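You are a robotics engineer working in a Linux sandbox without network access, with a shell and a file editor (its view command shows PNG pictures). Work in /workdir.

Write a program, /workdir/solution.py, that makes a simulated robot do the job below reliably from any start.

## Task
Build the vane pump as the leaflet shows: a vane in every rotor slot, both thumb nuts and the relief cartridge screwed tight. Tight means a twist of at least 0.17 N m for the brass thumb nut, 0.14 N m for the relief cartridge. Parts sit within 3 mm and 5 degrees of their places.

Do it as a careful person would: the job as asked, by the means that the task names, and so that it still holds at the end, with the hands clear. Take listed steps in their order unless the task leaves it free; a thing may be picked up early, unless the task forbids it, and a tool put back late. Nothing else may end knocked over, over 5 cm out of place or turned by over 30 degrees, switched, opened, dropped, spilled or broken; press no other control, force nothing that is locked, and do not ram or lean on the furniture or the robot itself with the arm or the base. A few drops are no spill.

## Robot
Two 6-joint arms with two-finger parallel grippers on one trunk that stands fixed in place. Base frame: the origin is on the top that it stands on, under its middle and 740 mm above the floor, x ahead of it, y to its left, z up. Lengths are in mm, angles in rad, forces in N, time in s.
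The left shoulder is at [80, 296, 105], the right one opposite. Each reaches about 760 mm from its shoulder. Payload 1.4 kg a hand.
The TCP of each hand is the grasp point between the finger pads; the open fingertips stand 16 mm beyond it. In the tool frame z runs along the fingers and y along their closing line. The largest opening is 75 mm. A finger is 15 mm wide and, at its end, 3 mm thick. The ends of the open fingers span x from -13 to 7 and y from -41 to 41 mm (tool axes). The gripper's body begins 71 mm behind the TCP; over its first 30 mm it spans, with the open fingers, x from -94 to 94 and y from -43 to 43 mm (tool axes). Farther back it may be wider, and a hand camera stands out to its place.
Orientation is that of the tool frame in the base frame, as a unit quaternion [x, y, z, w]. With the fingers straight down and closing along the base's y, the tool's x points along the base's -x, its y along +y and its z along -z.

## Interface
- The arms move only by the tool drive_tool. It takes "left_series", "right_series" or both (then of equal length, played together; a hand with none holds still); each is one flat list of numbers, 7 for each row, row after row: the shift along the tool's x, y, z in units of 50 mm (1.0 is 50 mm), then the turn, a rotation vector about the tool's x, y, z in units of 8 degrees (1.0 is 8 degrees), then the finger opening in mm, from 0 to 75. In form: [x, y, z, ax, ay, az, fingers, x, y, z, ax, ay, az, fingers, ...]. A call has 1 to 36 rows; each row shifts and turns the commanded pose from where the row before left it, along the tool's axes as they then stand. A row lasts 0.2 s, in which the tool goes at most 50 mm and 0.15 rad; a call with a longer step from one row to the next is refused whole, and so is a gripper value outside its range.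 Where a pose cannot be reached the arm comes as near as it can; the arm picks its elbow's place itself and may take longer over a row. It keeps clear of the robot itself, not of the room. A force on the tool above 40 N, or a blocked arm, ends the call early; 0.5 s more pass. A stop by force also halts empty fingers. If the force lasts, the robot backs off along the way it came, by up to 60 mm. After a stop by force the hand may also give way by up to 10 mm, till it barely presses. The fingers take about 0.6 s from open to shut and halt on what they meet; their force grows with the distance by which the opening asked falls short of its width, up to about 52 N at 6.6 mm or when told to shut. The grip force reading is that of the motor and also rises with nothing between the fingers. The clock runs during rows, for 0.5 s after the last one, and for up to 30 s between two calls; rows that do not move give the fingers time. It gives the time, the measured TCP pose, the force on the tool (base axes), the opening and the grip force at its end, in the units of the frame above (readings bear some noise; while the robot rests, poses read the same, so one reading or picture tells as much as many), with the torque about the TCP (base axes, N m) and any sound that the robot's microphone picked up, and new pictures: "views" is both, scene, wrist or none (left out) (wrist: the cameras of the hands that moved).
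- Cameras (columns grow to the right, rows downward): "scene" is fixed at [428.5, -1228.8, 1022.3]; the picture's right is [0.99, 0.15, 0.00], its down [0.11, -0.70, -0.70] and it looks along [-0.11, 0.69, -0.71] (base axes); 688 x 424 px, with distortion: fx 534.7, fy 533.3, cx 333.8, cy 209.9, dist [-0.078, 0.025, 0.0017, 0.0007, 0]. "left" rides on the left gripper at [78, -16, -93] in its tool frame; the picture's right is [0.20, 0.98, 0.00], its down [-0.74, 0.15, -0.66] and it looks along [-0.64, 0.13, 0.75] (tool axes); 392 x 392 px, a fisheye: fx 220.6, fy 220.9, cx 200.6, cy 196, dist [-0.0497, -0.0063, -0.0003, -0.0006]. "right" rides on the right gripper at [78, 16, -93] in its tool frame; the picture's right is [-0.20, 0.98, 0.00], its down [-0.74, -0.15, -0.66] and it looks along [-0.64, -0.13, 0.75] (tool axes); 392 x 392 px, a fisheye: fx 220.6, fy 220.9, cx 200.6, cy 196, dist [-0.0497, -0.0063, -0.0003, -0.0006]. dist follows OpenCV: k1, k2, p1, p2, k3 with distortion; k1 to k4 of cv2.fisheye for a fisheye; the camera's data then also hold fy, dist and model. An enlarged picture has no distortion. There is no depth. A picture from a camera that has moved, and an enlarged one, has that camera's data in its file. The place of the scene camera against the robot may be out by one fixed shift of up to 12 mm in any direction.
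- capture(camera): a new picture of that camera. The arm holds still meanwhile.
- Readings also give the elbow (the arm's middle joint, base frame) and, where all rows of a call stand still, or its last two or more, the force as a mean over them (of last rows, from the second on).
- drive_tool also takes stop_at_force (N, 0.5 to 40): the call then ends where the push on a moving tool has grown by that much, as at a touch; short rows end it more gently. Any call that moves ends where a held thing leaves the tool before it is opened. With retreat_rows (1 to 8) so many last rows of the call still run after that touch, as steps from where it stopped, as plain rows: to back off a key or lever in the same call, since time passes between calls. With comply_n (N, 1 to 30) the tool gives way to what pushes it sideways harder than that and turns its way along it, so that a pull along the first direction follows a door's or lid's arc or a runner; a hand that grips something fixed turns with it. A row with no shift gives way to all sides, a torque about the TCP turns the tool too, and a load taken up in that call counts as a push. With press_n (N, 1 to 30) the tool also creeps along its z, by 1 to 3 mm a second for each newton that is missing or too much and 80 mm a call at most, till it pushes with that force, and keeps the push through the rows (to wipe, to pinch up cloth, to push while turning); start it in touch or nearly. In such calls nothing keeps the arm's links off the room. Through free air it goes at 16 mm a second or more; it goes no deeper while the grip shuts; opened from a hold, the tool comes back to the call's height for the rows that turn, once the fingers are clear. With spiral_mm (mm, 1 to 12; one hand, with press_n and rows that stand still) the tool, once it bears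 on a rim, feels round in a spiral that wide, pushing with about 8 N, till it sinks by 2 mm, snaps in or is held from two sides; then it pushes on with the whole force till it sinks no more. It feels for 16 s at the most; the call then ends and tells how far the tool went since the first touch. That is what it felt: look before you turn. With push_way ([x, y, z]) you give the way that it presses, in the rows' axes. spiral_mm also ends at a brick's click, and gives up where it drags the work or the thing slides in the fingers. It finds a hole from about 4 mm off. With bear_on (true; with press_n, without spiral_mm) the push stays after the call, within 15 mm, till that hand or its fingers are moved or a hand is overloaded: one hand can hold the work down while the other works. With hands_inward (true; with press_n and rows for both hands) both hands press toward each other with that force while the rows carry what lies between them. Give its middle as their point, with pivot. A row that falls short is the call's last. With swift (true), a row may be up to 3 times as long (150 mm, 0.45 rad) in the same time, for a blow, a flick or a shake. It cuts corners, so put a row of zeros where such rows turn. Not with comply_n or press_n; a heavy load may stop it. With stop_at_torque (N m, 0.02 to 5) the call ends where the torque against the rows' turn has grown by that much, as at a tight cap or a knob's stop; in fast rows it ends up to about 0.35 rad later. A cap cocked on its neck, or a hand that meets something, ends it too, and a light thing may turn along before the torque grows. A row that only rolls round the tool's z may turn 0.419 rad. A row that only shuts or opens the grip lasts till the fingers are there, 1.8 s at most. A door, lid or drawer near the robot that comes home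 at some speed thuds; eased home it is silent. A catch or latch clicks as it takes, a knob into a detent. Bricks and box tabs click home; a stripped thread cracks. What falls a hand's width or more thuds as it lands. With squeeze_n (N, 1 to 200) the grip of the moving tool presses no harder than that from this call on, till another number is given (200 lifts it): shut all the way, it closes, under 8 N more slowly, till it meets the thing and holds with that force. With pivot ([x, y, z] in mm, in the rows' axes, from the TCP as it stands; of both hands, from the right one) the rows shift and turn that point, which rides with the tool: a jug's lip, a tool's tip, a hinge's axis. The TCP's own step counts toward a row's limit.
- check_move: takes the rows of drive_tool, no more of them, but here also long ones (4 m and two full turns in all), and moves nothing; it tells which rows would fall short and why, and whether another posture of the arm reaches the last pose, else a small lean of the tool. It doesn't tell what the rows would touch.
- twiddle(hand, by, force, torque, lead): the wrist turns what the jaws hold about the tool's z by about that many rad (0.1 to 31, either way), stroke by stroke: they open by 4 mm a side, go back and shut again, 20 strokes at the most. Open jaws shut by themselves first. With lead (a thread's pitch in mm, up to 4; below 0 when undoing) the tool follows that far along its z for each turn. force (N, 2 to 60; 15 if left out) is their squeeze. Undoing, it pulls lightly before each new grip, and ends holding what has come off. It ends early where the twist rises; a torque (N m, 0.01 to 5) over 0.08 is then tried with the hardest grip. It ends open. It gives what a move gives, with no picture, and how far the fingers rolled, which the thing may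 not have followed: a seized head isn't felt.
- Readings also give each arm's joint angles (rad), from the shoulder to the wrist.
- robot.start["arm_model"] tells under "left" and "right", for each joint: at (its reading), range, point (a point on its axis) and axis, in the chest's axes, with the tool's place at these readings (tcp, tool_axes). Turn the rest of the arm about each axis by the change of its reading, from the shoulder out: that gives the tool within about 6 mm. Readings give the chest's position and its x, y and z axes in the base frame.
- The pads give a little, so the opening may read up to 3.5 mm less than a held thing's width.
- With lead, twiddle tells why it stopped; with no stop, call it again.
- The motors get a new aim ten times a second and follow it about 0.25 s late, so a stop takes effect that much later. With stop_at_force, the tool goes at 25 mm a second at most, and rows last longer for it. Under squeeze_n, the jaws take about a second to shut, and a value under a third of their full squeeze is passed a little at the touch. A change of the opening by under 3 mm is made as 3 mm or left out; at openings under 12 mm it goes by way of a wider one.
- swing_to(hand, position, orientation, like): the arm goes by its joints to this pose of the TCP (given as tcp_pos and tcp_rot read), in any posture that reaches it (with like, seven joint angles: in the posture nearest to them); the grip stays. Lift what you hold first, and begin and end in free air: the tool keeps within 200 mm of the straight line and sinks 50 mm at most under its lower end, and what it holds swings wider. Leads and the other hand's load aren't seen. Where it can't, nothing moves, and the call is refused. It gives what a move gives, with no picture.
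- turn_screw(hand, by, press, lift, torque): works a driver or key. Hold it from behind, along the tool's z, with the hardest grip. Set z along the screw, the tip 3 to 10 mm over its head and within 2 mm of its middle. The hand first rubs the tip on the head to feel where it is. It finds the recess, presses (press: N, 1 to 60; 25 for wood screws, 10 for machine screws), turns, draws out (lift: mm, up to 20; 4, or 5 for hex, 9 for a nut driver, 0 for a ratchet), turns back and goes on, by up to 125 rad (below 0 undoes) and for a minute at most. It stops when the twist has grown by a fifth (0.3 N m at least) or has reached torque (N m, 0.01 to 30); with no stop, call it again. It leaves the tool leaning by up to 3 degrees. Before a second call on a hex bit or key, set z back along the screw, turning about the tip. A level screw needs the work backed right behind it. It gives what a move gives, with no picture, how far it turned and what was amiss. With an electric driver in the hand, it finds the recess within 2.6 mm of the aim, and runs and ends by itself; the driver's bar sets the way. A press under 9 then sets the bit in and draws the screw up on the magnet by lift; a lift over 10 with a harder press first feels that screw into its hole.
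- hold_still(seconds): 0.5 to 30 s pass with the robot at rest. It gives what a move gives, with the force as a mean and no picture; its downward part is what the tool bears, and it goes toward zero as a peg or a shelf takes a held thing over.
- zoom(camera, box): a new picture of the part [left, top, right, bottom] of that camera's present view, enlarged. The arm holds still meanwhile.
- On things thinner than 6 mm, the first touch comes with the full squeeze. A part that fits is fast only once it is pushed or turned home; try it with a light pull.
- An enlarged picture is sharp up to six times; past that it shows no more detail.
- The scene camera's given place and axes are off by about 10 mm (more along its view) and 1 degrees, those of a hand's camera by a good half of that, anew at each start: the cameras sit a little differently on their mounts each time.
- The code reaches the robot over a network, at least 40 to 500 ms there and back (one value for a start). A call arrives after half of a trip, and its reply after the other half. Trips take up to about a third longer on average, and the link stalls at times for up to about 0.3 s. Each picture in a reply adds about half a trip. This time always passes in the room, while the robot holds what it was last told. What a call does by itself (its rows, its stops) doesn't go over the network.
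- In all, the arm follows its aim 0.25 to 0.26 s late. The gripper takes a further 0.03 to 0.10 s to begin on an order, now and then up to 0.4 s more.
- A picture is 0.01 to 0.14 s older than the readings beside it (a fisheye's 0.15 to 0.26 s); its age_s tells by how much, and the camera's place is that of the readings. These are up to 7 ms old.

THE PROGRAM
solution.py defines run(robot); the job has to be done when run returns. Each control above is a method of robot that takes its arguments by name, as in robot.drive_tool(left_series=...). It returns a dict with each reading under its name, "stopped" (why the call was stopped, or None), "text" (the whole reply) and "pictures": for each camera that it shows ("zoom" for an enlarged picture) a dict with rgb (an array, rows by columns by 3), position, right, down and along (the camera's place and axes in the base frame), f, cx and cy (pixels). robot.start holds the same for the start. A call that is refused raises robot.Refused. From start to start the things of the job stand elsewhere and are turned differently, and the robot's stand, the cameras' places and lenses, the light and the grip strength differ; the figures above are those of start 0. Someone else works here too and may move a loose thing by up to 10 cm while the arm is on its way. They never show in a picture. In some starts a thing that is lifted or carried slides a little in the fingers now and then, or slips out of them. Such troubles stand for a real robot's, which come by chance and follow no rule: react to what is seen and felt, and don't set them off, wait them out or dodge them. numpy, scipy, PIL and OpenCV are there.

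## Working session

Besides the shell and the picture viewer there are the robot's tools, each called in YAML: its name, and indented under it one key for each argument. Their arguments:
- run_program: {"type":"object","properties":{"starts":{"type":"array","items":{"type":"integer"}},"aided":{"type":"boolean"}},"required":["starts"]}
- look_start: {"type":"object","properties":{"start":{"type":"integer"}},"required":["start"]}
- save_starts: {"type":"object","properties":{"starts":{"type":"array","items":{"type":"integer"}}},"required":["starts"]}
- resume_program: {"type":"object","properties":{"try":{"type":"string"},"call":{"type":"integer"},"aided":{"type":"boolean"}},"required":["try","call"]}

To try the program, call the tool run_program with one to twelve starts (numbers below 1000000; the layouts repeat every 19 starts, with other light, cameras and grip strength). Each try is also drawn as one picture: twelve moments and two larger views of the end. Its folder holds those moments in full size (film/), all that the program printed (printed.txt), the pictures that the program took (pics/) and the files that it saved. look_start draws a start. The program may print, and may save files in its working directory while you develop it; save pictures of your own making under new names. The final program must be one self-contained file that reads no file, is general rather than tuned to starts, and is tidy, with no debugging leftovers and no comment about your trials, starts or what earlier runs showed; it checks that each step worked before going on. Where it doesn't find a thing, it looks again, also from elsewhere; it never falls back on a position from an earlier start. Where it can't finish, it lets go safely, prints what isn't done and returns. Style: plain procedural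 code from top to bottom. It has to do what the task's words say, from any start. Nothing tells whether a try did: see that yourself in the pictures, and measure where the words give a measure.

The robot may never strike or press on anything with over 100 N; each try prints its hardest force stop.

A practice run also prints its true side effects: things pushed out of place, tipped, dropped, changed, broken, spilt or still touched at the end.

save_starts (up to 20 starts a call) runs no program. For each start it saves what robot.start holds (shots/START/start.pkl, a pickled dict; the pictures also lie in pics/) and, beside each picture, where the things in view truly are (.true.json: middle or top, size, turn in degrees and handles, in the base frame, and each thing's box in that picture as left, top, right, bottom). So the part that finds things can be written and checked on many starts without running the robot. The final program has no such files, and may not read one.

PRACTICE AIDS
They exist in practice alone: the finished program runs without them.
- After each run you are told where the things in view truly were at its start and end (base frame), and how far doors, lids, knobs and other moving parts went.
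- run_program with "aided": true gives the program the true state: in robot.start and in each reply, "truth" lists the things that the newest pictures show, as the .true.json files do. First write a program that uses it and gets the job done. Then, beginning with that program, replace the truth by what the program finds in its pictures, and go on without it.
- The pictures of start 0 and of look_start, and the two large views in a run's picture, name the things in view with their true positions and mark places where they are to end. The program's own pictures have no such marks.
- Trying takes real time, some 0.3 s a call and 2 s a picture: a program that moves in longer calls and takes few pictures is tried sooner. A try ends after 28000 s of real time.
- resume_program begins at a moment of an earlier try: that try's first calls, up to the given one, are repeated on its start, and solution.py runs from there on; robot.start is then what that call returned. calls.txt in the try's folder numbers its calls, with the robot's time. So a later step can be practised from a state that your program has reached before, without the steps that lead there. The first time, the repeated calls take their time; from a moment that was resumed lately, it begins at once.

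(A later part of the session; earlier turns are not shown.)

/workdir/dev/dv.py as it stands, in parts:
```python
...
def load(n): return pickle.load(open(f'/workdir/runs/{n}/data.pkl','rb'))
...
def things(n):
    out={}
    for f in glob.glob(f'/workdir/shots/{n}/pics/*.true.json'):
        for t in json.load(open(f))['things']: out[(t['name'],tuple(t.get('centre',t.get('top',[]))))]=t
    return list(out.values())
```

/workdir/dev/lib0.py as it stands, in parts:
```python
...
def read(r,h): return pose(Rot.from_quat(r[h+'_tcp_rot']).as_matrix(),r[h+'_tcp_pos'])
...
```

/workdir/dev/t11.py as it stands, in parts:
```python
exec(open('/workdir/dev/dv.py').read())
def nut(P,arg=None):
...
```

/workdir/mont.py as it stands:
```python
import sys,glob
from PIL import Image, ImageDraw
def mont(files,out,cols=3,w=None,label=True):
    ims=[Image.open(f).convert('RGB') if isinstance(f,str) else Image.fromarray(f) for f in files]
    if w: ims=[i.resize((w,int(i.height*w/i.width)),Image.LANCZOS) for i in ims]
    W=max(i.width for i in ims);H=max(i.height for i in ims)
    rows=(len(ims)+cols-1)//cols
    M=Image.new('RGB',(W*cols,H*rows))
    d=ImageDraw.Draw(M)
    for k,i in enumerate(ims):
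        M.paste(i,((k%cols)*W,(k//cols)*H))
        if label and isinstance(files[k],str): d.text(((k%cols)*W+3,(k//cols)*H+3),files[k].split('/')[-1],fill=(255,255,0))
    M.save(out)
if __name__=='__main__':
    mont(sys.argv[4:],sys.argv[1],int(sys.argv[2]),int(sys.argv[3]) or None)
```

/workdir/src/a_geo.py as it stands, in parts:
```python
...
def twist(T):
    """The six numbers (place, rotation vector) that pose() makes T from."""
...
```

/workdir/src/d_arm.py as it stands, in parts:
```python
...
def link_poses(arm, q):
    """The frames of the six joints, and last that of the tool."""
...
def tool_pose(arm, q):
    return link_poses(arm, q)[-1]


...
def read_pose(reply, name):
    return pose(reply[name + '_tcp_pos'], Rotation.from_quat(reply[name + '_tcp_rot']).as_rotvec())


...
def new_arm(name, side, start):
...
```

```bash
cd /workdir; cat dev/run.py dev/dv.py; cat solution.py; ls runs
```

```text
# shared by development programs
import sys,os,glob,pickle,time
for _f in sorted(glob.glob('/workdir/src/*.py')): exec(compile(open(_f).read(),_f,'exec'),globals())
np.set_printoptions(precision=2,suppress=True,linewidth=200)
START=int(os.getcwd().split('start')[-1].split('_')[0]) if 'start' in os.getcwd() else -1
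_log=open('log.txt','w') if START>=0 else sys.stdout
def log(*a): print(*a,file=_log,flush=True)
KEEP=[]
def keep(tag,view,arm,**kw):
    KEEP.append(dict(tag=tag,rgb=view.rgb,T=view.T,f=view.f,centre=view.centre,h=arm.name,hand=hand_pose(arm),read=arm.read,play=arm.play,mount=arm.mount,width=arm.width,**kw))
def dump(**kw): pickle.dump(dict(keep=KEEP,**kw),open('data.pkl','wb'))
def truthT(t): return pose([t['centre'][0],t['centre'][1],t['foot_top_z'][0]],(0,0,t['yaw']*DEG))
# development helpers: loads the source modules into one namespace
import sys,glob,pickle,time
sys.path.insert(0,'/workdir')
for _f in sorted(glob.glob('/workdir/src/*.py')): exec(compile(open(_f).read(),_f,'exec'),globals())
from mont import mont
from scipy.spatial.transform import Rotation as Rot
np.set_printoptions(precision=2,suppress=True,linewidth=200)
def cam0(c):
    T=np.eye(4);T[:3,:3]=Rot.from_matrix(np.c_[c['right'],c['down'],c['along']]).as_matrix();T[:3,3]=c['position'];return T
def rd(r,h):
    T=np.eye(4);T[:3,:3]=Rot.from_quat(r[h+'_tcp_rot']).as_matrix();T[:3,3]=r[h+'_tcp_pos'];return T
def V(s): return make_view(s['pic'],cam0(s['pic']))
def draw(view,items,screens=(),up=2,crop=None):
    im=cv2.resize(view.rgb,None,fx=up,fy=up,interpolation=cv2.INTER_CUBIC)
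    for k,(shape,T) in enumerate(items):
        rows=seen_edges(view.T[:3,3],shape,T,screens)
        for u in project(view,moved(T,rows[:,:3])):
            u=(u+0.5)*up-0.5
            if 0<=u[0]<im.shape[1]-1 and 0<=u[1]<im.shape[0]-1:
                im[int(u[1]):int(u[1])+2,int(u[0]):int(u[0])+2]=[(255,0,255),(255,255,0),(0,255,255)][k%3]
    return im
def rect(view,T,half,z,grain):
    v=Record(rgb=view.rgb,T=inv(T)@view.T,f=view.f,centre=view.centre)
    return top_view(v,np.zeros(2),half,z,grain)[0]
def load(n): return pickle.load(open(f'/workdir/runs/{n}/data.pkl','rb'))
def truthT(t):
    return pose([t['centre'][0],t['centre'][1],t['foot_top_z'][0]],(0,0,t['yaw']*DEG))

def fitdims(build,P,free,obs,spread=(5,5,8,.1,.1,.1),widths=(3,2,1.5,1.2,1,.8,.7,.7,.6,.6),sig=1.0,verbose=True):
    """obs: list of Record(views,T,screens,[arg],[spread],[anchor]); build(P,arg)->shape"""
    P=dict(P);P0=dict(P);n=len(free)
    for w in widths:
        cache={}
        def shapes(arg):
            if arg not in cache:
                s=build(P,arg);ds=[]
                for k in free:
                    Q=dict(P);Q[k]+=1e-3;e=build(Q,arg).edges
                    ds.append((cKDTree(np.c_[e[:,:3],abs(unit(e[:,3:6]))]),e))
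                cache[arg]=(s,ds)
            return cache[arg]
        data=[]
        for o in obs:
            terms=[]
            for v in o.views:
                s,ds=shapes(getattr(v,'arg',getattr(o,'arg',None)))
                rows=seen_edges(v.T[:3,3],s,o.T,o.screens)
                rows=rows[in_picture(v,project(v,moved(o.T,rows[:,:3])))]
                if not len(rows): continue
                p=pair_edges(v,rows,o.T,3*w+1)
                K=[]
                for tree,e in ds:
                    dist,j=tree.query(np.c_[rows[:,:3],abs(unit(rows[:,3:6]))])
                    K.append(((e[j,:3]-rows[:,:3])*p.J[:,:3]).sum(1)/1e-3*(dist<0.05))
                p.K=np.array(K).reshape(n,len(rows)).T;terms.append(p)
            data.append(terms)
        dP=np.zeros(n);steps=[np.zeros(6) for o in obs]
        for _ in range(8):
            A=np.eye(n)/sig**2;b=-np.array([P[k]-P0[k] for k in free])/sig**2;keep=[]
            for o,terms,x in zip(obs,data,steps):
                pr=np.diag(1/np.array(getattr(o,'spread',spread),float)**2)
                H=pr.copy();B=np.zeros((6,n));g=np.zeros(6);fo=0;L=1e-6
                if hasattr(o,'anchor'): g=g-pr@twist(inv(o.anchor)@o.T)
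                for p in terms:
                    J,K=p.J,p.K;mv=J@x+K@dP;wt=pair_weights(p,mv,w)/w**2/5
                    fo+=pair_weights(p,mv,.6).sum();L+=p.length.sum()
                    W=np.bincount(p.row,wt,len(J));y=np.bincount(p.row,wt*p.offset,len(J))
                    H+=(J.T*W)@J;B+=(J.T*W)@K;g+=J.T@y;A+=(K.T*W)@K;b+=K.T@y
                o.score=fo/L;Hi=inv(H)
                A-=B.T@Hi@B;b-=B.T@Hi@g;keep.append((Hi,B,g))
            dP=np.linalg.solve(A,b);steps=[Hi@(g-B@dP) for Hi,B,g in keep]
        for k,x in zip(free,dP): P[k]+=x
        for o,x in zip(obs,steps): o.T=o.T@pose(x[:3],x[3:])
    if verbose: print('score %.3f'%np.mean([o.score for o in obs]),' '.join('%s=%.2f(%.2f)'%(k,P[k],s) for k,s in zip(free,np.sqrt(np.diag(inv(A))))))
    return P
def cloud(obs,z,box,grain,fold=False):
    """edge points of all views, back-projected on the level z of the shape; box=(x0,x1,y0,y1)"""
    W=int((box[1]-box[0])/grain);H=int((box[3]-box[2])/grain);acc=np.zeros((H,W),np.float32)
    for o in obs:
        for v in o.views:
            e=picture_edges(v);C=inv(o.T)@v.T
            d=np.c_[(e.uv-v.centre)/v.f,np.ones(len(e.uv))]@C[:3,:3].T
            p=C[:2,3]+d[:,:2]*(z-C[2,3])/d[:,2:]
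            if fold: p=abs(p)
            i=((p[:,0]-box[0])/grain).astype(int);j=((box[3]-p[:,1])/grain).astype(int)
            k=(i>=0)&(i<W)&(j>=0)&(j<H);np.add.at(acc,(j[k],i[k]),e.clear[k])
    acc=cv2.GaussianBlur(acc,(0,0),1.0);g=255-(np.clip(acc/np.percentile(acc,99.7),0,1)**.7*255).astype(np.uint8)
    im=np.dstack([g]*3).copy()
    for x in range(int(np.ceil(box[0])),int(box[1])+1):
        i=min(int((x-box[0])/grain),W-1)
        if x%5==0: im[::3,i]=(255,0,0);cv2.putText(im,str(x),(i+2,12),0,.4,(0,0,255))
        else: im[::12,i]=(0,160,255)
    for y in range(int(np.ceil(box[2])),int(box[3])+1):
        j=min(int((box[3]-y)/grain),H-1)
        if y%5==0: im[j,::3]=(255,0,0);cv2.putText(im,str(y),(2,j-2),0,.4,(0,0,255))
        else: im[j,::12]=(0,160,255)
    return im
import json
def startview(n,cam='scene',scale=1.0):
    st=pickle.load(open(f'/workdir/shots/{n}/start.pkl','rb'));c=st['pictures'][cam]
    K=np.array([[c['f'],0,c['cx']],[0,c['fy'],c['cy']],[0,0,1]]);H,W=c['rgb'].shape[:2]
    f=c['f']*scale*(1 if cam=='scene' else .7);N=np.array([[f,0,W*scale/2],[0,f,H*scale/2],[0,0,1]]);sz=(int(W*scale),int(H*scale))
    m=(cv2.initUndistortRectifyMap if cam=='scene' else cv2.fisheye.initUndistortRectifyMap)(K,np.array(c['dist'],float),np.eye(3),N,sz,cv2.CV_32FC1)
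    return make_view(dict(rgb=cv2.remap(c['rgb'],*m,cv2.INTER_CUBIC),f=f,cx=N[0,2],cy=N[1,2]),cam0(c))
def things(n):
    out={}
    for f in glob.glob(f'/workdir/shots/{n}/pics/*.true.json'):
        for t in json.load(open(f))['things']: out[(t['name'],tuple(t.get('centre',t.get('top',[]))))]=t
    return list(out.values())
exec(open('/workdir/dev/run.py').read())
def cmd_for(arm,q): return q-joint_errors(arm,q,arm.errors)
def step(arm,q,f=0.9,tol=0.0004,**kw):
    e=q-true_joints(arm);s=np.sign(e)*(abs(e)>tol)
    aim=np.where(s!=0,cmd_for(arm,q)+arm.bias+s*(f*arm.friction+BACKLASH),arm.aim)
    r0=arm.read
    send(arm,[aim,aim],**kw)
    REC.append(dict(q=q,r0=r0,r1=arm.read,aim=aim,s=s,true=true_joints(arm),clock=world.reply['clock']))
REC=[]
def line(arm,T,n):
    A=hand_pose(arm);qs=[joints_for(arm,blend(A,T,k/n)) for k in range(n+1)]
    aims=[cmd_for(arm,b)+arm.bias+np.sign(b-a)*(abs(b-a)>1e-4)*(arm.friction+BACKLASH) for a,b in zip(qs,qs[1:])]
    r0=arm.read
    send(arm,aims+aims[-1:])
    REC.append(dict(q=qs[-1],r0=r0,r1=arm.read,aim=aims[-1],s=np.sign(qs[-1]-qs[-2]),true=true_joints(arm),line=n,clock=world.reply['clock']))
def run(robot):
    world.robot=robot
    world.arms=[new_arm('left',1,robot.start),new_arm('right',-1,robot.start)]
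    take_reading(robot.start)
    arm=world.arms[1]
    for a in world.arms:
        t=time.process_time();b=calibrate_mount(a);log(a.name,twist(b.T)*[1,1,1,57,57,57],b.score,time.process_time()-t)
    rng=np.random.default_rng(START)
    T0=hand_pose(arm);T0=pose([*T0[:2,3],80],(0,0,0))@rot_z(-0.8)@DOWN
    T0[:2,3]=arm.base[:2]+(T0[:2,3]-arm.base[:2])*0.95
    line(arm,T0,10)
    for i in range(16):
        T=shift(*rng.normal(0,[.7,2,.7,4][i%4],3))@T0
        if i%4==3: line(arm,shift(0,0,40)@T,3);line(arm,T,4+i//2);log('line',hand_pose(arm)[:3,3]-T[:3,3])
        es=[]
        for k in range(3):
            step(arm,joints_for(arm,T),f=0.8+0.1*k);es.append(hand_pose(arm)[:3,3]-T[:3,3])
        log(i,*es)
    # creep at rest
    for k in range(3):
        take_reading(robot.hold_still(seconds=2));log('rest',hand_pose(arm)[:3,3]-T[:3,3])
    # press on the table
    send(arm,[arm.aim]*3,grip=0)
    PR=[]
    for z in (45,35,25,20,16,12,8,4,0,-4,-8,-12,-8,-4,0,8,16,40):
        T=T0.copy();T[2,3]=z;q=cmd_for(arm,joints_for(arm,T))
        r=send(arm,[q]*3)
        log(z,hand_pose(arm)[:3,3]-T[:3,3],(arm.aim-arm.read)*1000,r.get('right_mean force'),r['right_ft_torque'],r['stopped'])
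        PR.append((z,arm.aim,arm.read,r.get('right_mean force'),r['right_ft_torque']))
    T=T0.copy();T[2,3]=80;q=joints_for(arm,T);send(arm,[q]*2)
    log('lag',(arm.aim-arm.read)*1000)
    r=take_reading(robot.twiddle(hand='right',by=2.0,force=10,lead=1.0));log(r['text'])
    log('after twiddle',(q-arm.read)*1000)
    r=send(arm,[q]*3);log('zero rows',(q-arm.read)*1000)
    T=tool_pose(arm,q)
    r=take_reading(robot.swing_to(hand='right',position=list(T[:3,3]),orientation=list(Rotation.from_matrix(T[:3,:3]).as_quat())));log('swing',r['clock'],(q-arm.read)*1000)
    for s in (1,-1,1,-1):
        send(arm,[q+s*0.04]*2);log('probe',(arm.aim-arm.read)*1000)
    dump(rec=REC,press=PR)
002_start1
003_start1
004_start1
005_start12
005_start17
005_start5
005_start8
006_start1
006_start10
006_start18
006_start2
006_start4
006_start9
007_start1
007_start10
007_start4
008_start3
008_start9
009_start1
009_start10
```

View /workdir/start0/pics/000_scene.png

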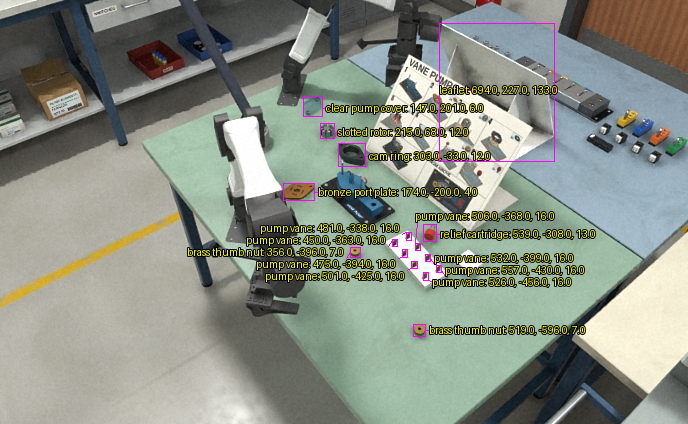

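```bash
cd /workdir; ls v | head -80; cat > dev/t12.py <<'E'
exec(open('/workdir/dev/dv.py').read())
for n in range(19):
    if n==14: continue
    print(n, '; '.join('%s(%d,%d,%d)'%(t['name'].replace('thumb ','').replace('relief ','')[:16],*t['centre'][:2],t.get('yaw',0)) for t in sorted(things(n),key=lambda t:t['name']) if 'centre' in t and not t['name'].startswith('vane ') or t['name']=='vane holder'))
print(things(4)[0])
E
python dev/t12.py
```

```text
a.png
m0.png
m1.png
m2.png
0 brass nut(519,-596,36); brass nut(356,-396,-148); bronze port plat(174,-200,32); cam ring(303,-33,-36); clear pump cover(147,201,-100); leaflet(694,227,135); pump vane(450,-363,39); pump vane(475,-394,39); pump vane(501,-425,39); pump vane(526,-456,39); pump vane(481,-338,39); pump vane(506,-368,39); pump vane(532,-399,39); pump vane(557,-430,39); cartridge(539,-308,73); slotted rotor(215,68,0)
1 brass nut(219,-157,33); brass nut(380,-145,39); bronze port plat(317,173,-5); cam ring(424,68,-161); clear pump cover(345,316,-149); pump vane(211,-313,-1); pump vane(211,-353,-1); pump vane(210,-393,-1); pump vane(210,-433,-1); pump vane(251,-313,-1); pump vane(251,-353,-1); pump vane(250,-393,-1); pump vane(250,-433,-1); cartridge(397,-297,148); slotted rotor(189,-61,152); vane holder(230,-373,-91)
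2 brass nut(98,-175,14); brass nut(328,-386,-163); bronze port plat(125,-64,153); cam ring(433,-156,-148); clear pump cover(364,178,66); pump vane(139,-426,33); pump vane(161,-460,33); pump vane(182,-493,33); pump vane(204,-527,33); pump vane(173,-404,33); pump vane(194,-438,33); pump vane(216,-472,33); pump vane(238,-505,33); cartridge(223,-640,-35); slotted rotor(369,-14,106); vane holder(188,-466,-57)
3 brass nut(451,-310,122); brass nut(685,-285,-46); bronze port plat(208,-247,46); cam ring(240,-3,-50); clear pump cover(76,95,48); leaflet(504,4,-48); pump vane(471,-388,24); pump vane(488,-425,24); pump vane(504,-461,24); pump vane(520,-498,24); pump vane(508,-372,24); pump vane(524,-409,24); pump vane(541,-445,24); pump vane(557,-482,24); cartridge(590,-335,-152); slotted rotor(180,-85,-17)
4 brass nut(317,-28,-150); brass nut(504,-237,-51); bronze port plat(251,63,125); cam ring(473,-144,-141); clear pump cover(162,194,7); pump vane(359,-368,15); pump vane(369,-407,15); pump vane(379,-445,15); pump vane(389,-484,15); pump vane(398,-358,15); pump vane(408,-396,15); pump vane(418,-435,15); pump vane(428,-474,15); cartridge(532,-473,45); slotted rotor(197,-105,-162); vane holder(394,-421,-75)
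5 brass nut(618,-465,-4); brass nut(619,-191,177); bronze port plat(394,-28,19); cam ring(247,-212,19); clear pump cover(134,171,82); pump vane(311,-343,82); pump vane(350,-348,82); pump vane(390,-354,82); pump vane(429,-359,82); pump vane(316,-303,82); pump vane(356,-309,82); pump vane(395,-314,82); pump vane(435,-320,82); cartridge(479,-420,46); slotted rotor(130,-12,112); vane holder(373,-331,-8)
6 brass nut(343,-97,28); bronze port plat(647,73,121); cam ring(478,159,113); clear pump cover(528,-129,154); leaflet(537,-235,-128); leaflet(470,-552,0); pump vane(252,148,-50); pump vane(278,117,-50); cartridge(281,-113,-95); slotted rotor(719,-241,-98); vane holder(219,94,-140)
7 brass nut(544,-515,62); brass nut(266,-329,-168); bronze port plat(172,-101,-104); cam ring(238,18,137); clear pump cover(105,134,30); pump vane(384,-363,19); pump vane(397,-400,19); pump vane(410,-438,19); pump vane(423,-476,19); pump vane(421,-349,19); pump vane(435,-387,19); pump vane(448,-425,19); pump vane(461,-463,19); cartridge(669,-485,26); slotted rotor(471,-187,-52); vane holder(422,-413,-71)
8 brass nut(316,-455,-163); brass nut(402,-300,-160); bronze port plat(241,-266,-114); cam ring(422,-19,36); cartridge holder(629,-325,-45); clear pump cover(201,19,25); pump vane(433,-247,53); pump vane(465,-271,53); pump vane(497,-295,53); pump vane(529,-319,53); pump vane(457,-215,53); pump vane(489,-239,53); pump vane(521,-263,53); pump vane(553,-287,53); cartridge(706,-328,-133); vane holder(493,-267,-37)
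9 brass nut(451,-455,3); brass nut(123,-432,10); bronze port plat(282,169,113); cam ring(432,-95,47); cartridge holder(365,-425,-90); clear pump cover(237,323,28); pump vane(178,-232,14); pump vane(188,-271,14); pump vane(197,-309,14); pump vane(207,-348,14); pump vane(217,-222,14); pump vane(226,-261,14); pump vane(236,-300,14); pump vane(245,-339,14); cartridge(326,-256,-27); slotted rotor(126,-46,-75)
10 brass nut(400,-154,-50); brass nut(400,-308,10); bronze port plat(75,-147,-45); cam ring(391,36,84); clear pump cover(464,144,-6); pump vane(171,-388,1); pump vane(172,-428,1); pump vane(173,-468,1); pump vane(174,-508,1); pump vane(211,-387,1); pump vane(212,-427,1); pump vane(213,-467,1); pump vane(214,-507,1); cartridge(468,-449,56); slotted rotor(215,-37,-40); vane holder(193,-447,-89)
11 brass nut(52,94,-25); brass nut(375,-91,33); bronze port plat(534,279,-139); cam ring(473,77,38); cartridge holder(170,-134,-135); clear pump cover(565,444,73); pump vane(223,102,-75); pump vane(185,91,-75); pump vane(146,81,-75); pump vane(107,71,-75); pump vane(234,63,-75); pump vane(195,53,-75); pump vane(156,43,-75); pump vane(118,32,-75); cartridge(30,-91,65); slotted rotor(331,306,-43)
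12 brass nut(259,-232,67); brass nut(669,-220,-84); bronze port plat(473,-94,100); cam ring(169,-121,60); clear pump cover(245,63,16); pump vane(400,-399,64); pump vane(436,-416,64); pump vane(472,-434,64); pump vane(508,-451,64); pump vane(417,-363,64); pump vane(453,-380,64); pump vane(489,-398,64); pump vane(525,-415,64); cartridge(540,-342,35); slotted rotor(376,-18,77); vane holder(462,-407,-26)
13 brass nut(591,-229,-65); bronze port plat(178,-224,-5); cam ring(388,17,-168); cartridge holder(629,-325,-45); clear pump cover(180,-39,-145); pump vane(418,-290,22); pump vane(433,-327,22); pump vane(448,-364,22); pump vane(463,-402,22); pump vane(456,-275,22); pump vane(470,-312,22); pump vane(485,-350,22); pump vane(500,-387,22); cartridge(687,-417,166); slotted rotor(202,239,-132); vane holder(459,-338,-68)
15 brass nut(405,-384,118); brass nut(659,-389,-109); bronze port plat(444,-88,-123); cam ring(125,-76,103); clear pump cover(197,231,-151); pump vane(454,-337,55); pump vane(487,-360,55); pump vane(519,-383,55); pump vane(552,-406,55); pump vane(477,-305,55); pump vane(510,-327,55); pump vane(542,-350,55); pump vane(575,-373,55); cartridge(441,-239,-129); slotted rotor(331,46,-118); vane holder(514,-355,-35)
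16 brass nut(92,155,38); brass nut(335,-151,-146); bronze port plat(212,244,-89); cam ring(521,364,-61); cartridge holder(170,-134,-135); clear pump cover(758,373,31); pump vane(178,89,-38); pump vane(154,57,-38); pump vane(129,26,-38); pump vane(104,-6,-38); pump vane(210,64,-38); pump vane(185,33,-38); pump vane(160,1,-38); pump vane(136,-30,-38); cartridge(416,48,-26); slotted rotor(446,126,-36)
17 brass nut(498,-277,12); brass nut(589,-304,47); bronze port plat(183,-57,-71); cam ring(72,104,-58); clear pump cover(381,-65,149); pump vane(266,-361,37); pump vane(290,-393,37); pump vane(314,-425,37); pump vane(338,-457,37); pump vane(298,-337,37); pump vane(322,-369,37); pump vane(346,-401,37); pump vane(370,-433,37); cartridge(235,-215,-7); slotted rotor(209,57,159); vane holder(318,-397,-53)
18 brass nut(416,-513,106); brass nut(466,-290,-153); bronze port plat(471,-158,-82); cam ring(108,-44,63); clear pump cover(247,171,15); leaflet(694,227,135); pump vane(432,-397,43); pump vane(459,-427,43); pump vane(486,-456,43); pump vane(513,-485,43); pump vane(461,-370,43); pump vane(488,-399,43); pump vane(515,-429,43); pump vane(543,-458,43); cartridge(523,-327,119); slotted rotor(298,-45,-13)
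{'name': 'bronze port plate', 'centre': [251.0, 63.0, 4.0], 'size': [100.0, 60.0, 8.0], 'yaw': 125.0, 'tilt': 0, 'foot_top_z': [0.0, 8.0], 'box': [-10, 16, 60, 100]}
```

```bash
cd /workdir; cat > dev/t12.py <<'E'
exec(open('/workdir/dev/dv.py').read())
np.set_printoptions(precision=1)
d=load('009_start1')
prev=None
for r in d['rec'][:30]:
    if prev is not None:
        print('L' if 'line' in r else ' ','daim',(r['aim']-prev['aim'])*1e3,'moved',(r['r1']-r['r0'])*1e3,'lag',(r['aim']-r['r1'])*1e3,'%.1f'%(r['clock']-prev['clock']))
    prev=r
E
python dev/t12.py; tail -22 runs/009_start1/log.txt | cut -c1-700
```

```text
  daim [  2.1   0.  -22.9   0.    0.    1.2] moved [-0.8  0.6 -0.4 -6.   2.7 -3.7] lag [ -4.3 -17.7 -12.9  -3.6   7.4  -8.2] 1.0
  daim [ -0.5  -0.1  -1.4  19.5 -23.   24.8] moved [-1.4 -1.3  1.3  7.2 -4.1  7.7] lag [ -3.4 -16.6 -15.5   8.7 -11.6   8.9] 1.0
  daim [ 14.   -1.7  -1.3   0.9  -1.  -27.2] moved [ 7.4  0.1 -3.7  5.1 -1.3 -9.3] lag [  3.1 -18.3 -13.1   4.4 -11.3  -9. ] 1.0
  daim [-19.1  -5.9  34.9 -19.6   2.   31.6] moved [-7.4 -3.   7.1 -6.9 -3.  11.9] lag [ -8.6 -21.2  14.7  -8.2  -6.3  10.8] 1.0
  daim [-0.5 -1.6  1.4 -0.9 21.   1.2] moved [-5.3 -0.   5.1 -1.   7.1  2.7] lag [ -3.7 -22.9  11.   -8.2   7.6   9.2] 1.0
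  daim [  0.   -1.7 -25.9   0.  -23.  -27.2] moved [ 0.8 -4.1 -0.2 -1.2 -8.6 -2.7] lag [ -4.5 -20.4 -14.6  -7.   -6.9 -15.3] 0.9
  daim [17.  40.5 -7.3 18.6 22.  -1.6] moved [ 5.9  1.2 -5.3  2.7  4.2 -4. ] lag [  6.6  18.9 -16.6   8.9  10.9 -12.8] 1.0
  daim [ 0.5  1.6 -1.4  0.9  1.  -1.2] moved [ 0.5  0.3 -0.4  0.1  0.  -0.5] lag [  6.6  20.3 -17.5   9.7  11.9 -13.5] 1.0
  daim [ 0.5  1.7 -1.3  0.9  1.  -1.2] moved [-0.7  3.2 -4.1  5.   4.4 -3.8] lag [  7.7  18.7 -14.7   5.6   8.6 -10.9] 0.9
L daim [   3.5   -0.4 -165.9  166.3  -24.    -3.5] moved [   2.9    0.7 -169.5  166.1   -5.7   -4.8] lag [  8.2  17.6 -11.2   5.8  -9.7  -9.6] 1.4
L daim [   0.     3.2  181.5 -177.7   12.    28.4] moved [   1.4    3.6  154.9 -157.2    1.4    9.4] lag [  6.8  17.1  15.4 -14.6   0.9   9.4] 1.9
  daim [ -0.9  -3.3  -2.7   1.8   0.  -26. ] moved [-0.9 -0.3  6.9 -8.   1.4 -7.2] lag [ 6.8 14.1  5.9 -4.8 -0.5 -9.4] 1.0
  daim [  0.5   1.6 -23.2  17.5   0.    0. ] moved [ 1.8  0.4 -3.1  5.6 -2.7 -2.6] lag [  5.5  15.3 -14.2   7.1   2.2  -6.8] 1.0
  daim [  0.5   1.7  -1.3 -19.3   0.   26. ] moved [ 0.4  1.8 -4.5 -1.6  1.3 11.1] lag [  5.5  15.2 -11.  -10.7   0.9   8.1] 0.9
  daim [-17.9 -32.5  35.7  -8.6   0.    2. ] moved [-6.3 -1.  12.3 -8.4  0.1  1.8] lag [ -6.  -16.3  12.5 -10.8   0.9   8.2] 1.0
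  daim [ -0.5  -1.6   1.4  -0.9   0.  -24.8] moved [ 0.2 -0.9  7.9 -8.4 -1.4 -2.8] lag [ -6.7 -17.    5.9  -3.3   2.3 -13.8] 1.0
  daim [ -0.5  -1.7 -25.9  19.3   0.   -1.2] moved [-0.8 -1.6 -5.6  8.6  1.5 -1. ] lag [ -6.4 -17.1 -14.4   7.4   0.9 -13.9] 1.0
  daim [ 17.9  33.8   0.7 -18.5   0.   -2. ] moved [ 6.1  4.1 -4.6  0.5  0.  -2.5] lag [  5.4  12.6  -9.1 -11.6   0.8 -13.4] 1.0
  daim [  0.5 -30.   23.2  -0.9   0.   -1.2] moved [ 0.8 -4.9  4.8 -4.1 -1.5 -4.5] lag [  5.  -12.5   9.3  -8.5   2.4 -10.1] 1.0
  daim [  0.5  33.3 -25.9   0.    0.   27.2] moved [-1.   2.1 -0.8 -1.4  2.8  9.9] lag [  6.5  18.7 -15.8  -7.   -0.4   7.1] 0.9
  daim [-18.    0.    3.3  19.    0.    0. ] moved [-5.9  3.5 -2.8  9.2 -1.2  1.4] lag [-5.7 15.3 -9.7  2.7  0.7  5.7] 1.0
  daim [ -0.5 -35.4  23.2 -17.5   0.  -22.7] moved [ 0.4 -3.   6.  -7.2 -1.5 -1.2] lag [ -6.5 -17.2   7.4  -7.6   2.2 -15.8] 1.0
  daim [ -0.5  -1.7 -25.9  19.3   0.   -1.2] moved [ 0.3 -0.2 -2.1  5.1  0.1 -8.4] lag [ -7.2 -18.7 -16.4   6.6   2.1  -8.6] 1.0
L daim [  18.8  -25.3 -139.3  164.5   12.    -4.4] moved [   8.8  -27.1 -137.6  164.6    2.9   -4.3] lag [  2.8 -16.8 -18.    6.6  11.3  -8.7] 1.5
L daim [ -14.4   38.4  181.2 -177.6  -12.    28.4] moved [  -9.3    1.2  160.  -165.5   -1.6    9.3] lag [-2.2 20.3  3.1 -5.6  0.9 10.4] 2.2
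  daim [ 13.5  -3.3 -24.5  18.4   0.  -26. ] moved [ 5.9 -1.9  1.9  0.1  0.  -5.9] lag [  5.4  18.9 -23.2  12.8   0.8  -9.8] 1.0
  daim [ 0.5  1.6 -1.4  0.9  0.   0. ] moved [ 0.8  1.8 -2.6  2.3 -1.4 -3.4] lag [  5.   18.8 -21.9  11.4   2.2  -6.3] 1.0
  daim [ 0.5  1.7 -1.3  0.9  0.  26. ] moved [-0.4 -0.8  2.  -2.6  1.3  7.5] lag [  5.9  21.2 -25.2  14.9   0.8  12.2] 0.9
  daim [-22.4  20.6 -14.5 -25.2   0.    6.5] moved [-12.8  24.1 -19.9  -4.2  -0.1  10.2] lag [ -3.7  17.7 -19.8  -6.    0.9   8.5] 1.0
left_elbow: [192.9, 299.1, 344.2]
right_tcp_pos: [180.3, -611.0, 72.9]
right_tcp_rot: [0.389, 0.921, 0.004, -0.006]
right_contact_force: [0.4, 0.0, -2.4]
right_mean force: [0.17, 0.02, -1.75]
right_ft_torque: [-0.03, -0.02, -0.01]
right_width: 0.0
right_gripper_force: 38.2
right_joint angles: [-1.155, 0.421, 0.0, 1.525, 1.211, 1.573, -0.356]
right_elbow: [112.1, -416.9, 346.0]
chest position: [0.0, -0.0, 105.1]
chest axes: [[1.0, 0.0, 0.0], [0.0, 1.0, 0.0], [0.0, 0.0, 1.0]]
fingers rolled: 0.0
strokes: 0
stopped: the jaws are shut, and hold nothing
after twiddle [ -2.47 -10.42 -16.09  12.28   2.4    1.77]
zero rows [ -2.61 -10.89 -15.02  11.68   2.4    1.9 ]
swing 109.8 [ -3.4  -11.59 -14.11   8.66   2.32   0.08]
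probe [ 7.94 15.   10.17  7.95  9.09 10.53]
probe [ -4.14 -18.14 -11.36 -10.48 -13.95 -11.39]
probe [ 6.01 15.38 12.42  5.5   8.78 16.18]
probe [ -4.61 -22.41  -5.87 -14.6  -11.28 -13.63]
```

```bash
cd /workdir; cat > dev/t12.py <<'E'
exec(open('/workdir/dev/dv.py').read())
np.set_printoptions(precision=4)
for n in (1,4,9,10):
    st=pickle.load(open(f'/workdir/shots/{n}/start.pkl','rb'))
    for nm,sd in (('left',1),('right',-1)):
        a=new_arm(nm,sd,st)
        j=np.array(st[nm+'_joint angles'])
        print(st[nm+'_tcp_pos'],st[nm+'_tcp_rot'],j,a.read)
print({k:v for k,v in st['pictures']['left'].items() if k!='rgb'})
E
python dev/t12.py;  grep -n "^[0-9-]" runs/009_start1/log.txt | sed -n 17,36p | cut -c1-200
```

```text
[398.1, 294.6, 104.6] [-0.004, 1.0, -0.006, -0.005] [0.009 0.44  0.    1.368 1.344 1.559 0.014] [-0.0079  0.4392  1.3702  1.342  -0.0121  0.0159]
[186.7, -629.3, 117.8] [0.009, 1.0, -0.002, -0.005] [-1.089  0.387  0.     1.391  1.365  1.581 -1.072] [-1.0888  0.3876  1.3911  1.3641 -0.0107  1.0708]
[306.1, 295.1, 123.3] [-0.001, 1.0, -0.005, -0.003] [0.01  0.075 0.    1.756 1.318 1.56  0.012] [-0.0108  0.073   1.7577  1.3168 -0.0101  0.0128]
[186.4, -629.3, 117.3] [0.01, 1.0, -0.001, -0.005] [-1.089  0.387  0.     1.391  1.365  1.581 -1.072] [-1.0903  0.3889  1.3909  1.3647 -0.0098  1.0702]
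[397.3, 294.6, 114.8] [-0.002, 1.0, -0.004, -0.007] [0.01  0.44  0.    1.328 1.386 1.56  0.014] [-0.0101  0.4413  1.3271  1.3871 -0.0082  0.0141]
[397.4, -295.4, 122.0] [0.003, 1.0, 0.004, -0.011] [0.007 0.452 0.    1.285 1.428 1.562 0.012] [ 0.0078  0.4517  1.2849  1.4269  0.0082 -0.0137]
[396.5, 295.3, 119.8] [-0.002, 1.0, -0.004, -0.007] [0.009 0.438 0.    1.311 1.407 1.56  0.012] [-0.0083  0.4377  1.312   1.4058 -0.0081  0.0123]
[186.0, -629.2, 118.1] [0.008, 1.0, -0.001, -0.005] [-1.089  0.387  0.     1.389  1.368  1.581 -1.075] [-1.0911  0.387   1.39    1.3676 -0.0098  1.0751]
{'position': array([320.3, 279.4, 213.7]), 'right': array([-0.2076,  0.9782, -0.0058]), 'down': array([0.7474, 0.1624, 0.6442]), 'along': array([ 0.6312,  0.1294, -0.7648]), 'f': 220.6, 'cx': 200.6, 'cy': 196.0, 'fy': 220.9, 'dist': array([-0.0497, -0.0063, -0.0003, -0.0006]), 'model': 'fisheye', 'age_s': 0.198}
26:45 [ 0.92 -0.17  7.86] [ -1.28  16.77   8.44 -11.26  -1.5   -2.06] [-0.1, 0.05, 1.87] [0.03, 0.02, -0.03] None
27:35 [ 1.19 -0.81  9.66] [-1.12 24.6   5.83 -8.02 -1.26 -2.22] [-0.26, -0.18, 2.46] [0.04, 0.02, 0.05] None
28:25 [ 1.45 -1.41  9.74] [ -0.05  22.17   9.53 -10.71   0.1   -2.52] [-0.24, 0.0, 1.99] [0.02, 0.0, 0.01] None
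29:20 [ 1.55 -1.67  9.44] [ 0.27 21.39  9.46 -9.87  0.09 -2.84] [-0.44, 0.09, 1.7] [0.0, 0.03, -0.04] None
30:16 [ 1.45 -1.46  9.46] [ 0.32 24.05  5.91 -7.52 -1.29 -2.87] [-0.14, 0.32, 2.3] [0.04, 0.01, -0.03] None
31:12 [ 1.59 -2.15  9.16] [ 0.82 21.65  8.23 -7.44 -1.3  -3.38] [-0.13, -0.01, 2.35] [0.06, 0.05, 0.01] None
32:8 [ 1.81 -2.63 11.84] [  0.22  24.76  15.1  -16.04   0.17  -2.8 ] [-0.14, -0.64, 4.69] [0.05, -0.02, 0.02] None
33:4 [ 1.83 -2.68 15.54] [  0.58  29.82  23.19 -29.2    0.16  -3.15] [0.05, -0.71, 7.47] [0.13, -0.06, 0.02] None
34:0 [ 1.83 -2.68 19.34] [  0.58  35.39  31.   -42.57   0.16  -3.15] [0.67, -1.64, 9.43] [0.14, 0.0, 0.01] None
35:-4 [ 1.76 -2.53 22.55] [  0.16  42.37  35.78 -52.91  -1.22  -3.49] [1.22, -3.56, 13.21] [0.22, -0.04, 0.0] None
36:-8 [ 1.69 -2.41 26.03] [  0.37  51.05  39.47 -62.45  -1.15  -3.7 ] [1.72, -3.71, 14.73] [0.22, -0.03, 0.02] None
37:-12 [ 1.8  -2.65 30.19] [ -0.24  55.71  48.01 -77.1    0.24  -3.11] [1.09, -2.83, 16.74] [0.29, -0.01, 0.0] None
38:-8 [ 1.86 -2.78 26.27] [ -0.59  49.88  40.9  -64.16   0.25  -2.76] [0.33, -2.44, 15.37] [0.22, -0.04, 0.04] None
39:-4 [ 1.92 -2.92 22.42] [ -0.84  43.79  33.8  -50.97   0.26  -2.51] [0.56, -1.6, 12.93] [0.11, -0.04, 0.02] None
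40:0 [ 1.91 -2.9  18.54] [ -0.84  38.03  26.24 -37.65   0.26  -2.51] [-0.25, -0.73, 10.9] [0.09, -0.11, 0.04] None
41:8 [ 1.9  -2.87 10.8 ] [ -0.24  27.05  10.43 -10.86   0.24  -3.11] [-0.56, 1.33, 6.08] [0.02, -0.06, 0.0] None
42:16 [ 1.69 -2.39  3.1 ] [-0.58 17.6  -7.78 15.36  1.64 -2.01] [-0.94, 1.75, 2.47] [-0.04, -0.04, 0.01] None
43:40 [-0.78  3.17 -7.98] [ -2.72  -7.04 -23.22  17.22   1.98  -2.44] [-1.07, 1.56, -1.87] [-0.05, -0.02, 0.04] None
```

```bash
cd /workdir; cat > dev/t12.py <<'E'
exec(open('/workdir/dev/dv.py').read())
np.set_printoptions(precision=2)
E=[]
for n in range(19):
    if n==14: continue
    st=pickle.load(open(f'/workdir/shots/{n}/start.pkl','rb'))
    for nm,sd in (('left',1),('right',-1)):
        a=new_arm(nm,sd,st);a.base=a.base.round()
        j=np.array(st[nm+'_joint angles'])
        q=np.array([-sd*j[0],j[1],j[3],j[4],sd*(j[5]-PI/2),sd*j[6]])
        T=tool_pose(a,q);R=read_pose(st,nm)
        F=link_poses(a,q)
        E.append(np.r_[T[:3,3]-R[:3,3],twist(inv(R)@T)[3:]*1e3,F[2][:3,3]-st[nm+'_elbow'],np.array(st['chest position'])-[0,0,105]])
E=np.array(E);print(E[:10]);print(E.mean(0));print(E.std(0))
E
python dev/t12.py
```

```text
[[-0.04  0.05 -0.22 -1.91 -0.06  0.93  0.03 -0.15 -0.02 -0.2   0.1   0.  ]
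 [-0.18  0.09  0.28 -0.92  0.8   1.99 -0.65  0.34  0.28 -0.2   0.1   0.  ]
 [ 0.06 -0.22  0.19 -0.34  0.56  2.93  0.64 -0.09 -0.05  0.   -0.    0.1 ]
 [-0.1   0.14  0.12 -0.43 -0.33 -1.01 -0.46 -0.12  0.48  0.   -0.    0.1 ]
 [-0.   -0.05 -0.17 -0.3   1.52 -1.07  0.44 -0.03 -0.15  0.1   0.1   0.1 ]
 [-0.02  0.12 -0.09  0.5   1.05 -2.06 -0.05 -0.05  0.15  0.1   0.1   0.1 ]
 [-0.3   0.24  0.09  1.71 -0.42 -2.04 -0.12 -0.1   0.16  0.2   0.1   0.  ]
 [ 0.23  0.06 -0.18 -0.44 -0.33 -2.01 -0.44  0.45  0.38  0.2   0.1   0.  ]
 [ 0.06  0.11 -0.05  0.71  1.53 -0.05 -0.22 -0.4   0.26  0.1   0.    0.  ]
 [ 0.2   0.14  0.62  1.57 -0.35 -3.   -0.46 -0.12  0.48  0.1   0.    0.  ]]
[ 0.    0.01 -0.04  0.11  0.25 -0.4  -0.05 -0.06  0.17  0.01  0.02 -0.01]
[0.23 0.22 0.3  1.14 1.25 1.64 0.37 0.29 0.27 0.13 0.09 0.08]
```

```bash
cd /workdir; cat > dev/t12.py <<'E'
exec(open('/workdir/dev/dv.py').read())
d=load('007_start4')
print(d.keys() if isinstance(d,dict) else len(d))
L=d['shots'] if isinstance(d,dict) and 'shots' in d else d
from collections import Counter
print(Counter(s['tag'] for s in L)); print(L[0].keys())
S=[s for s in L if 'vane' in s['tag'] or 'tray' in s['tag']]
print([(s['tag'],s['pic']['rgb'].shape,round(s['pic']['f'])) for s in S])
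print([t for t in things(4) if 'vane' in t['name']][:2],[t for t in things(8) if 'holder' in t['name'] or 'rotor' in t['name']])
E
python dev/t12.py; cat mont.py; sed -n 1,30p dev/t10.py
```

```text
dict_keys(['shots', 'log', 'start'])
Counter({'plate': 4, 'tray': 4, 'vane': 4, 'pump': 4, 'port': 4})
dict_keys(['tag', 'h', 'pic', 'r', 'want', 'truth'])
[('tray', (392, 392, 3), 376), ('tray', (392, 392, 3), 378), ('tray', (392, 392, 3), 380), ('tray', (392, 392, 3), 365), ('vane', (392, 392, 3), 1214), ('vane', (392, 392, 3), 1172), ('vane', (392, 392, 3), 1182), ('vane', (392, 392, 3), 1154)]
[{'name': 'pump vane', 'centre': [359.0, -368.0, 16.0], 'size': [11.0, 4.0, 24.0], 'yaw': 15.0, 'tilt': 0, 'foot_top_z': [4.0, 28.0]}, {'name': 'pump vane', 'centre': [369.0, -407.0, 16.0], 'size': [11.0, 4.0, 24.0], 'yaw': 15.0, 'tilt': 0, 'foot_top_z': [4.0, 28.0]}] [{'name': 'vane holder', 'centre': [493.0, -267.0, 6.0], 'size': [160.0, 70.0, 12.0], 'yaw': -37.0, 'tilt': 0, 'foot_top_z': [0.0, 12.0], 'box': [-30, 146, -19, 193]}, {'name': 'cartridge holder', 'centre': [629.0, -325.0, 9.0], 'size': [50.0, 50.0, 18.0], 'yaw': -45.0, 'tilt': 0, 'foot_top_z': [0.0, 18.0], 'box': [-29, 192, -18, 213]}]
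import sys,glob
from PIL import Image, ImageDraw
def mont(files,out,cols=3,w=None,label=True):
    ims=[Image.open(f).convert('RGB') if isinstance(f,str) else Image.fromarray(f) for f in files]
    if w: ims=[i.resize((w,int(i.height*w/i.width)),Image.LANCZOS) for i in ims]
    W=max(i.width for i in ims);H=max(i.height for i in ims)
    rows=(len(ims)+cols-1)//cols
    M=Image.new('RGB',(W*cols,H*rows))
    d=ImageDraw.Draw(M)
    for k,i in enumerate(ims):
        M.paste(i,((k%cols)*W,(k//cols)*H))
        if label and isinstance(files[k],str): d.text(((k%cols)*W+3,(k//cols)*H+3),files[k].split('/')[-1],fill=(255,255,0))
    M.save(out)
if __name__=='__main__':
    mont(sys.argv[4:],sys.argv[1],int(sys.argv[2]),int(sys.argv[3]) or None)
exec(open('/workdir/dev/dv.py').read())
def build(P,arg=None):
    sheet=placed(rot_x(P['a']*DEG),prism(rectangle(P['w'],P['l'],0,P['l']/2),-2,0,10))
    foot=prism(rectangle(P['w'],P['d'],0,P['d']/2+1),0,2,10)
    return joined(sheet,foot)
P=dict(a=60,w=420,l=305,d=190)
obs=[]
for n,c,y in [(3,(504,4),-48),(1,(608,-57),-90),(10,(577,-187),-98),(0,(504,4),-48),(4,(504,4),-48),(18,(504,4),-48),(2,(590,-120),-90),(9,(590,-60),-90),(17,(504,4),-48),(7,(504,4),-48)]:
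    v=startview(n,scale=1);T0=pose([*c,0],(0,0,y*DEG))@shift(0,-96.5)
    b=search(v,build(P),T0,90,np.arange(-16,17,2)*DEG,4.)
    r=max([fit([(v,build(P),[])],x[1],[20,20,15,.02,.02,.1],widths=(6,4,3,2,1.5)) for x in b],key=lambda r:r.score)
    print(n,[round(float(x[0]),2) for x in b],'%.2f'%r.score,r.T[:3,3],yaw_of(r.T)/DEG)
    obs.append(Record(views=[v],T=r.T,screens=[],anchor=pose([*r.T[:2,3],0],(0,0,yaw_of(r.T))),spread=(30,30,12,.017,.017,.1),n=n))
P=fitdims(build,P,['a','l','d'],obs,widths=(4,3,2,2,1.5,1,1),sig=10)
ims=[]
for o in [obs[1],obs[5]]:
    im=rect(o.views[0],o.T@rot_x(P['a']*DEG)@shift(0,150),230,0,.55)[::-1].copy()
    for k in range(-200,201,50):
        im[::6,int((k+230)/.55)]=(255,0,0);cv2.putText(im,str(k),(int((k+230)/.55),12),0,.4,(0,0,255))
    for k in range(0,301,50):
        im[int((380-k)/.55),::6]=(255,0,0);cv2.putText(im,str(k),(2,int((380-k)/.55)),0,.4,(0,0,255))
    ims.append(im[:720])
mont(ims,'v/a.png',2);pickle.dump((obs,P),open('dev/leaf.pkl','wb'))
```

```bash
cd /workdir; cat > dev/t12.py <<'E'
exec(open('/workdir/dev/dv.py').read())
d=load('007_start4')
S=[s for s in d['shots'] if 'vane' in s['tag'] or 'tray' in s['tag']]
mont([s['pic']['rgb'] for s in S],'v/a.png',4)
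E
python dev/t12.py
```

```text
(no output)
```

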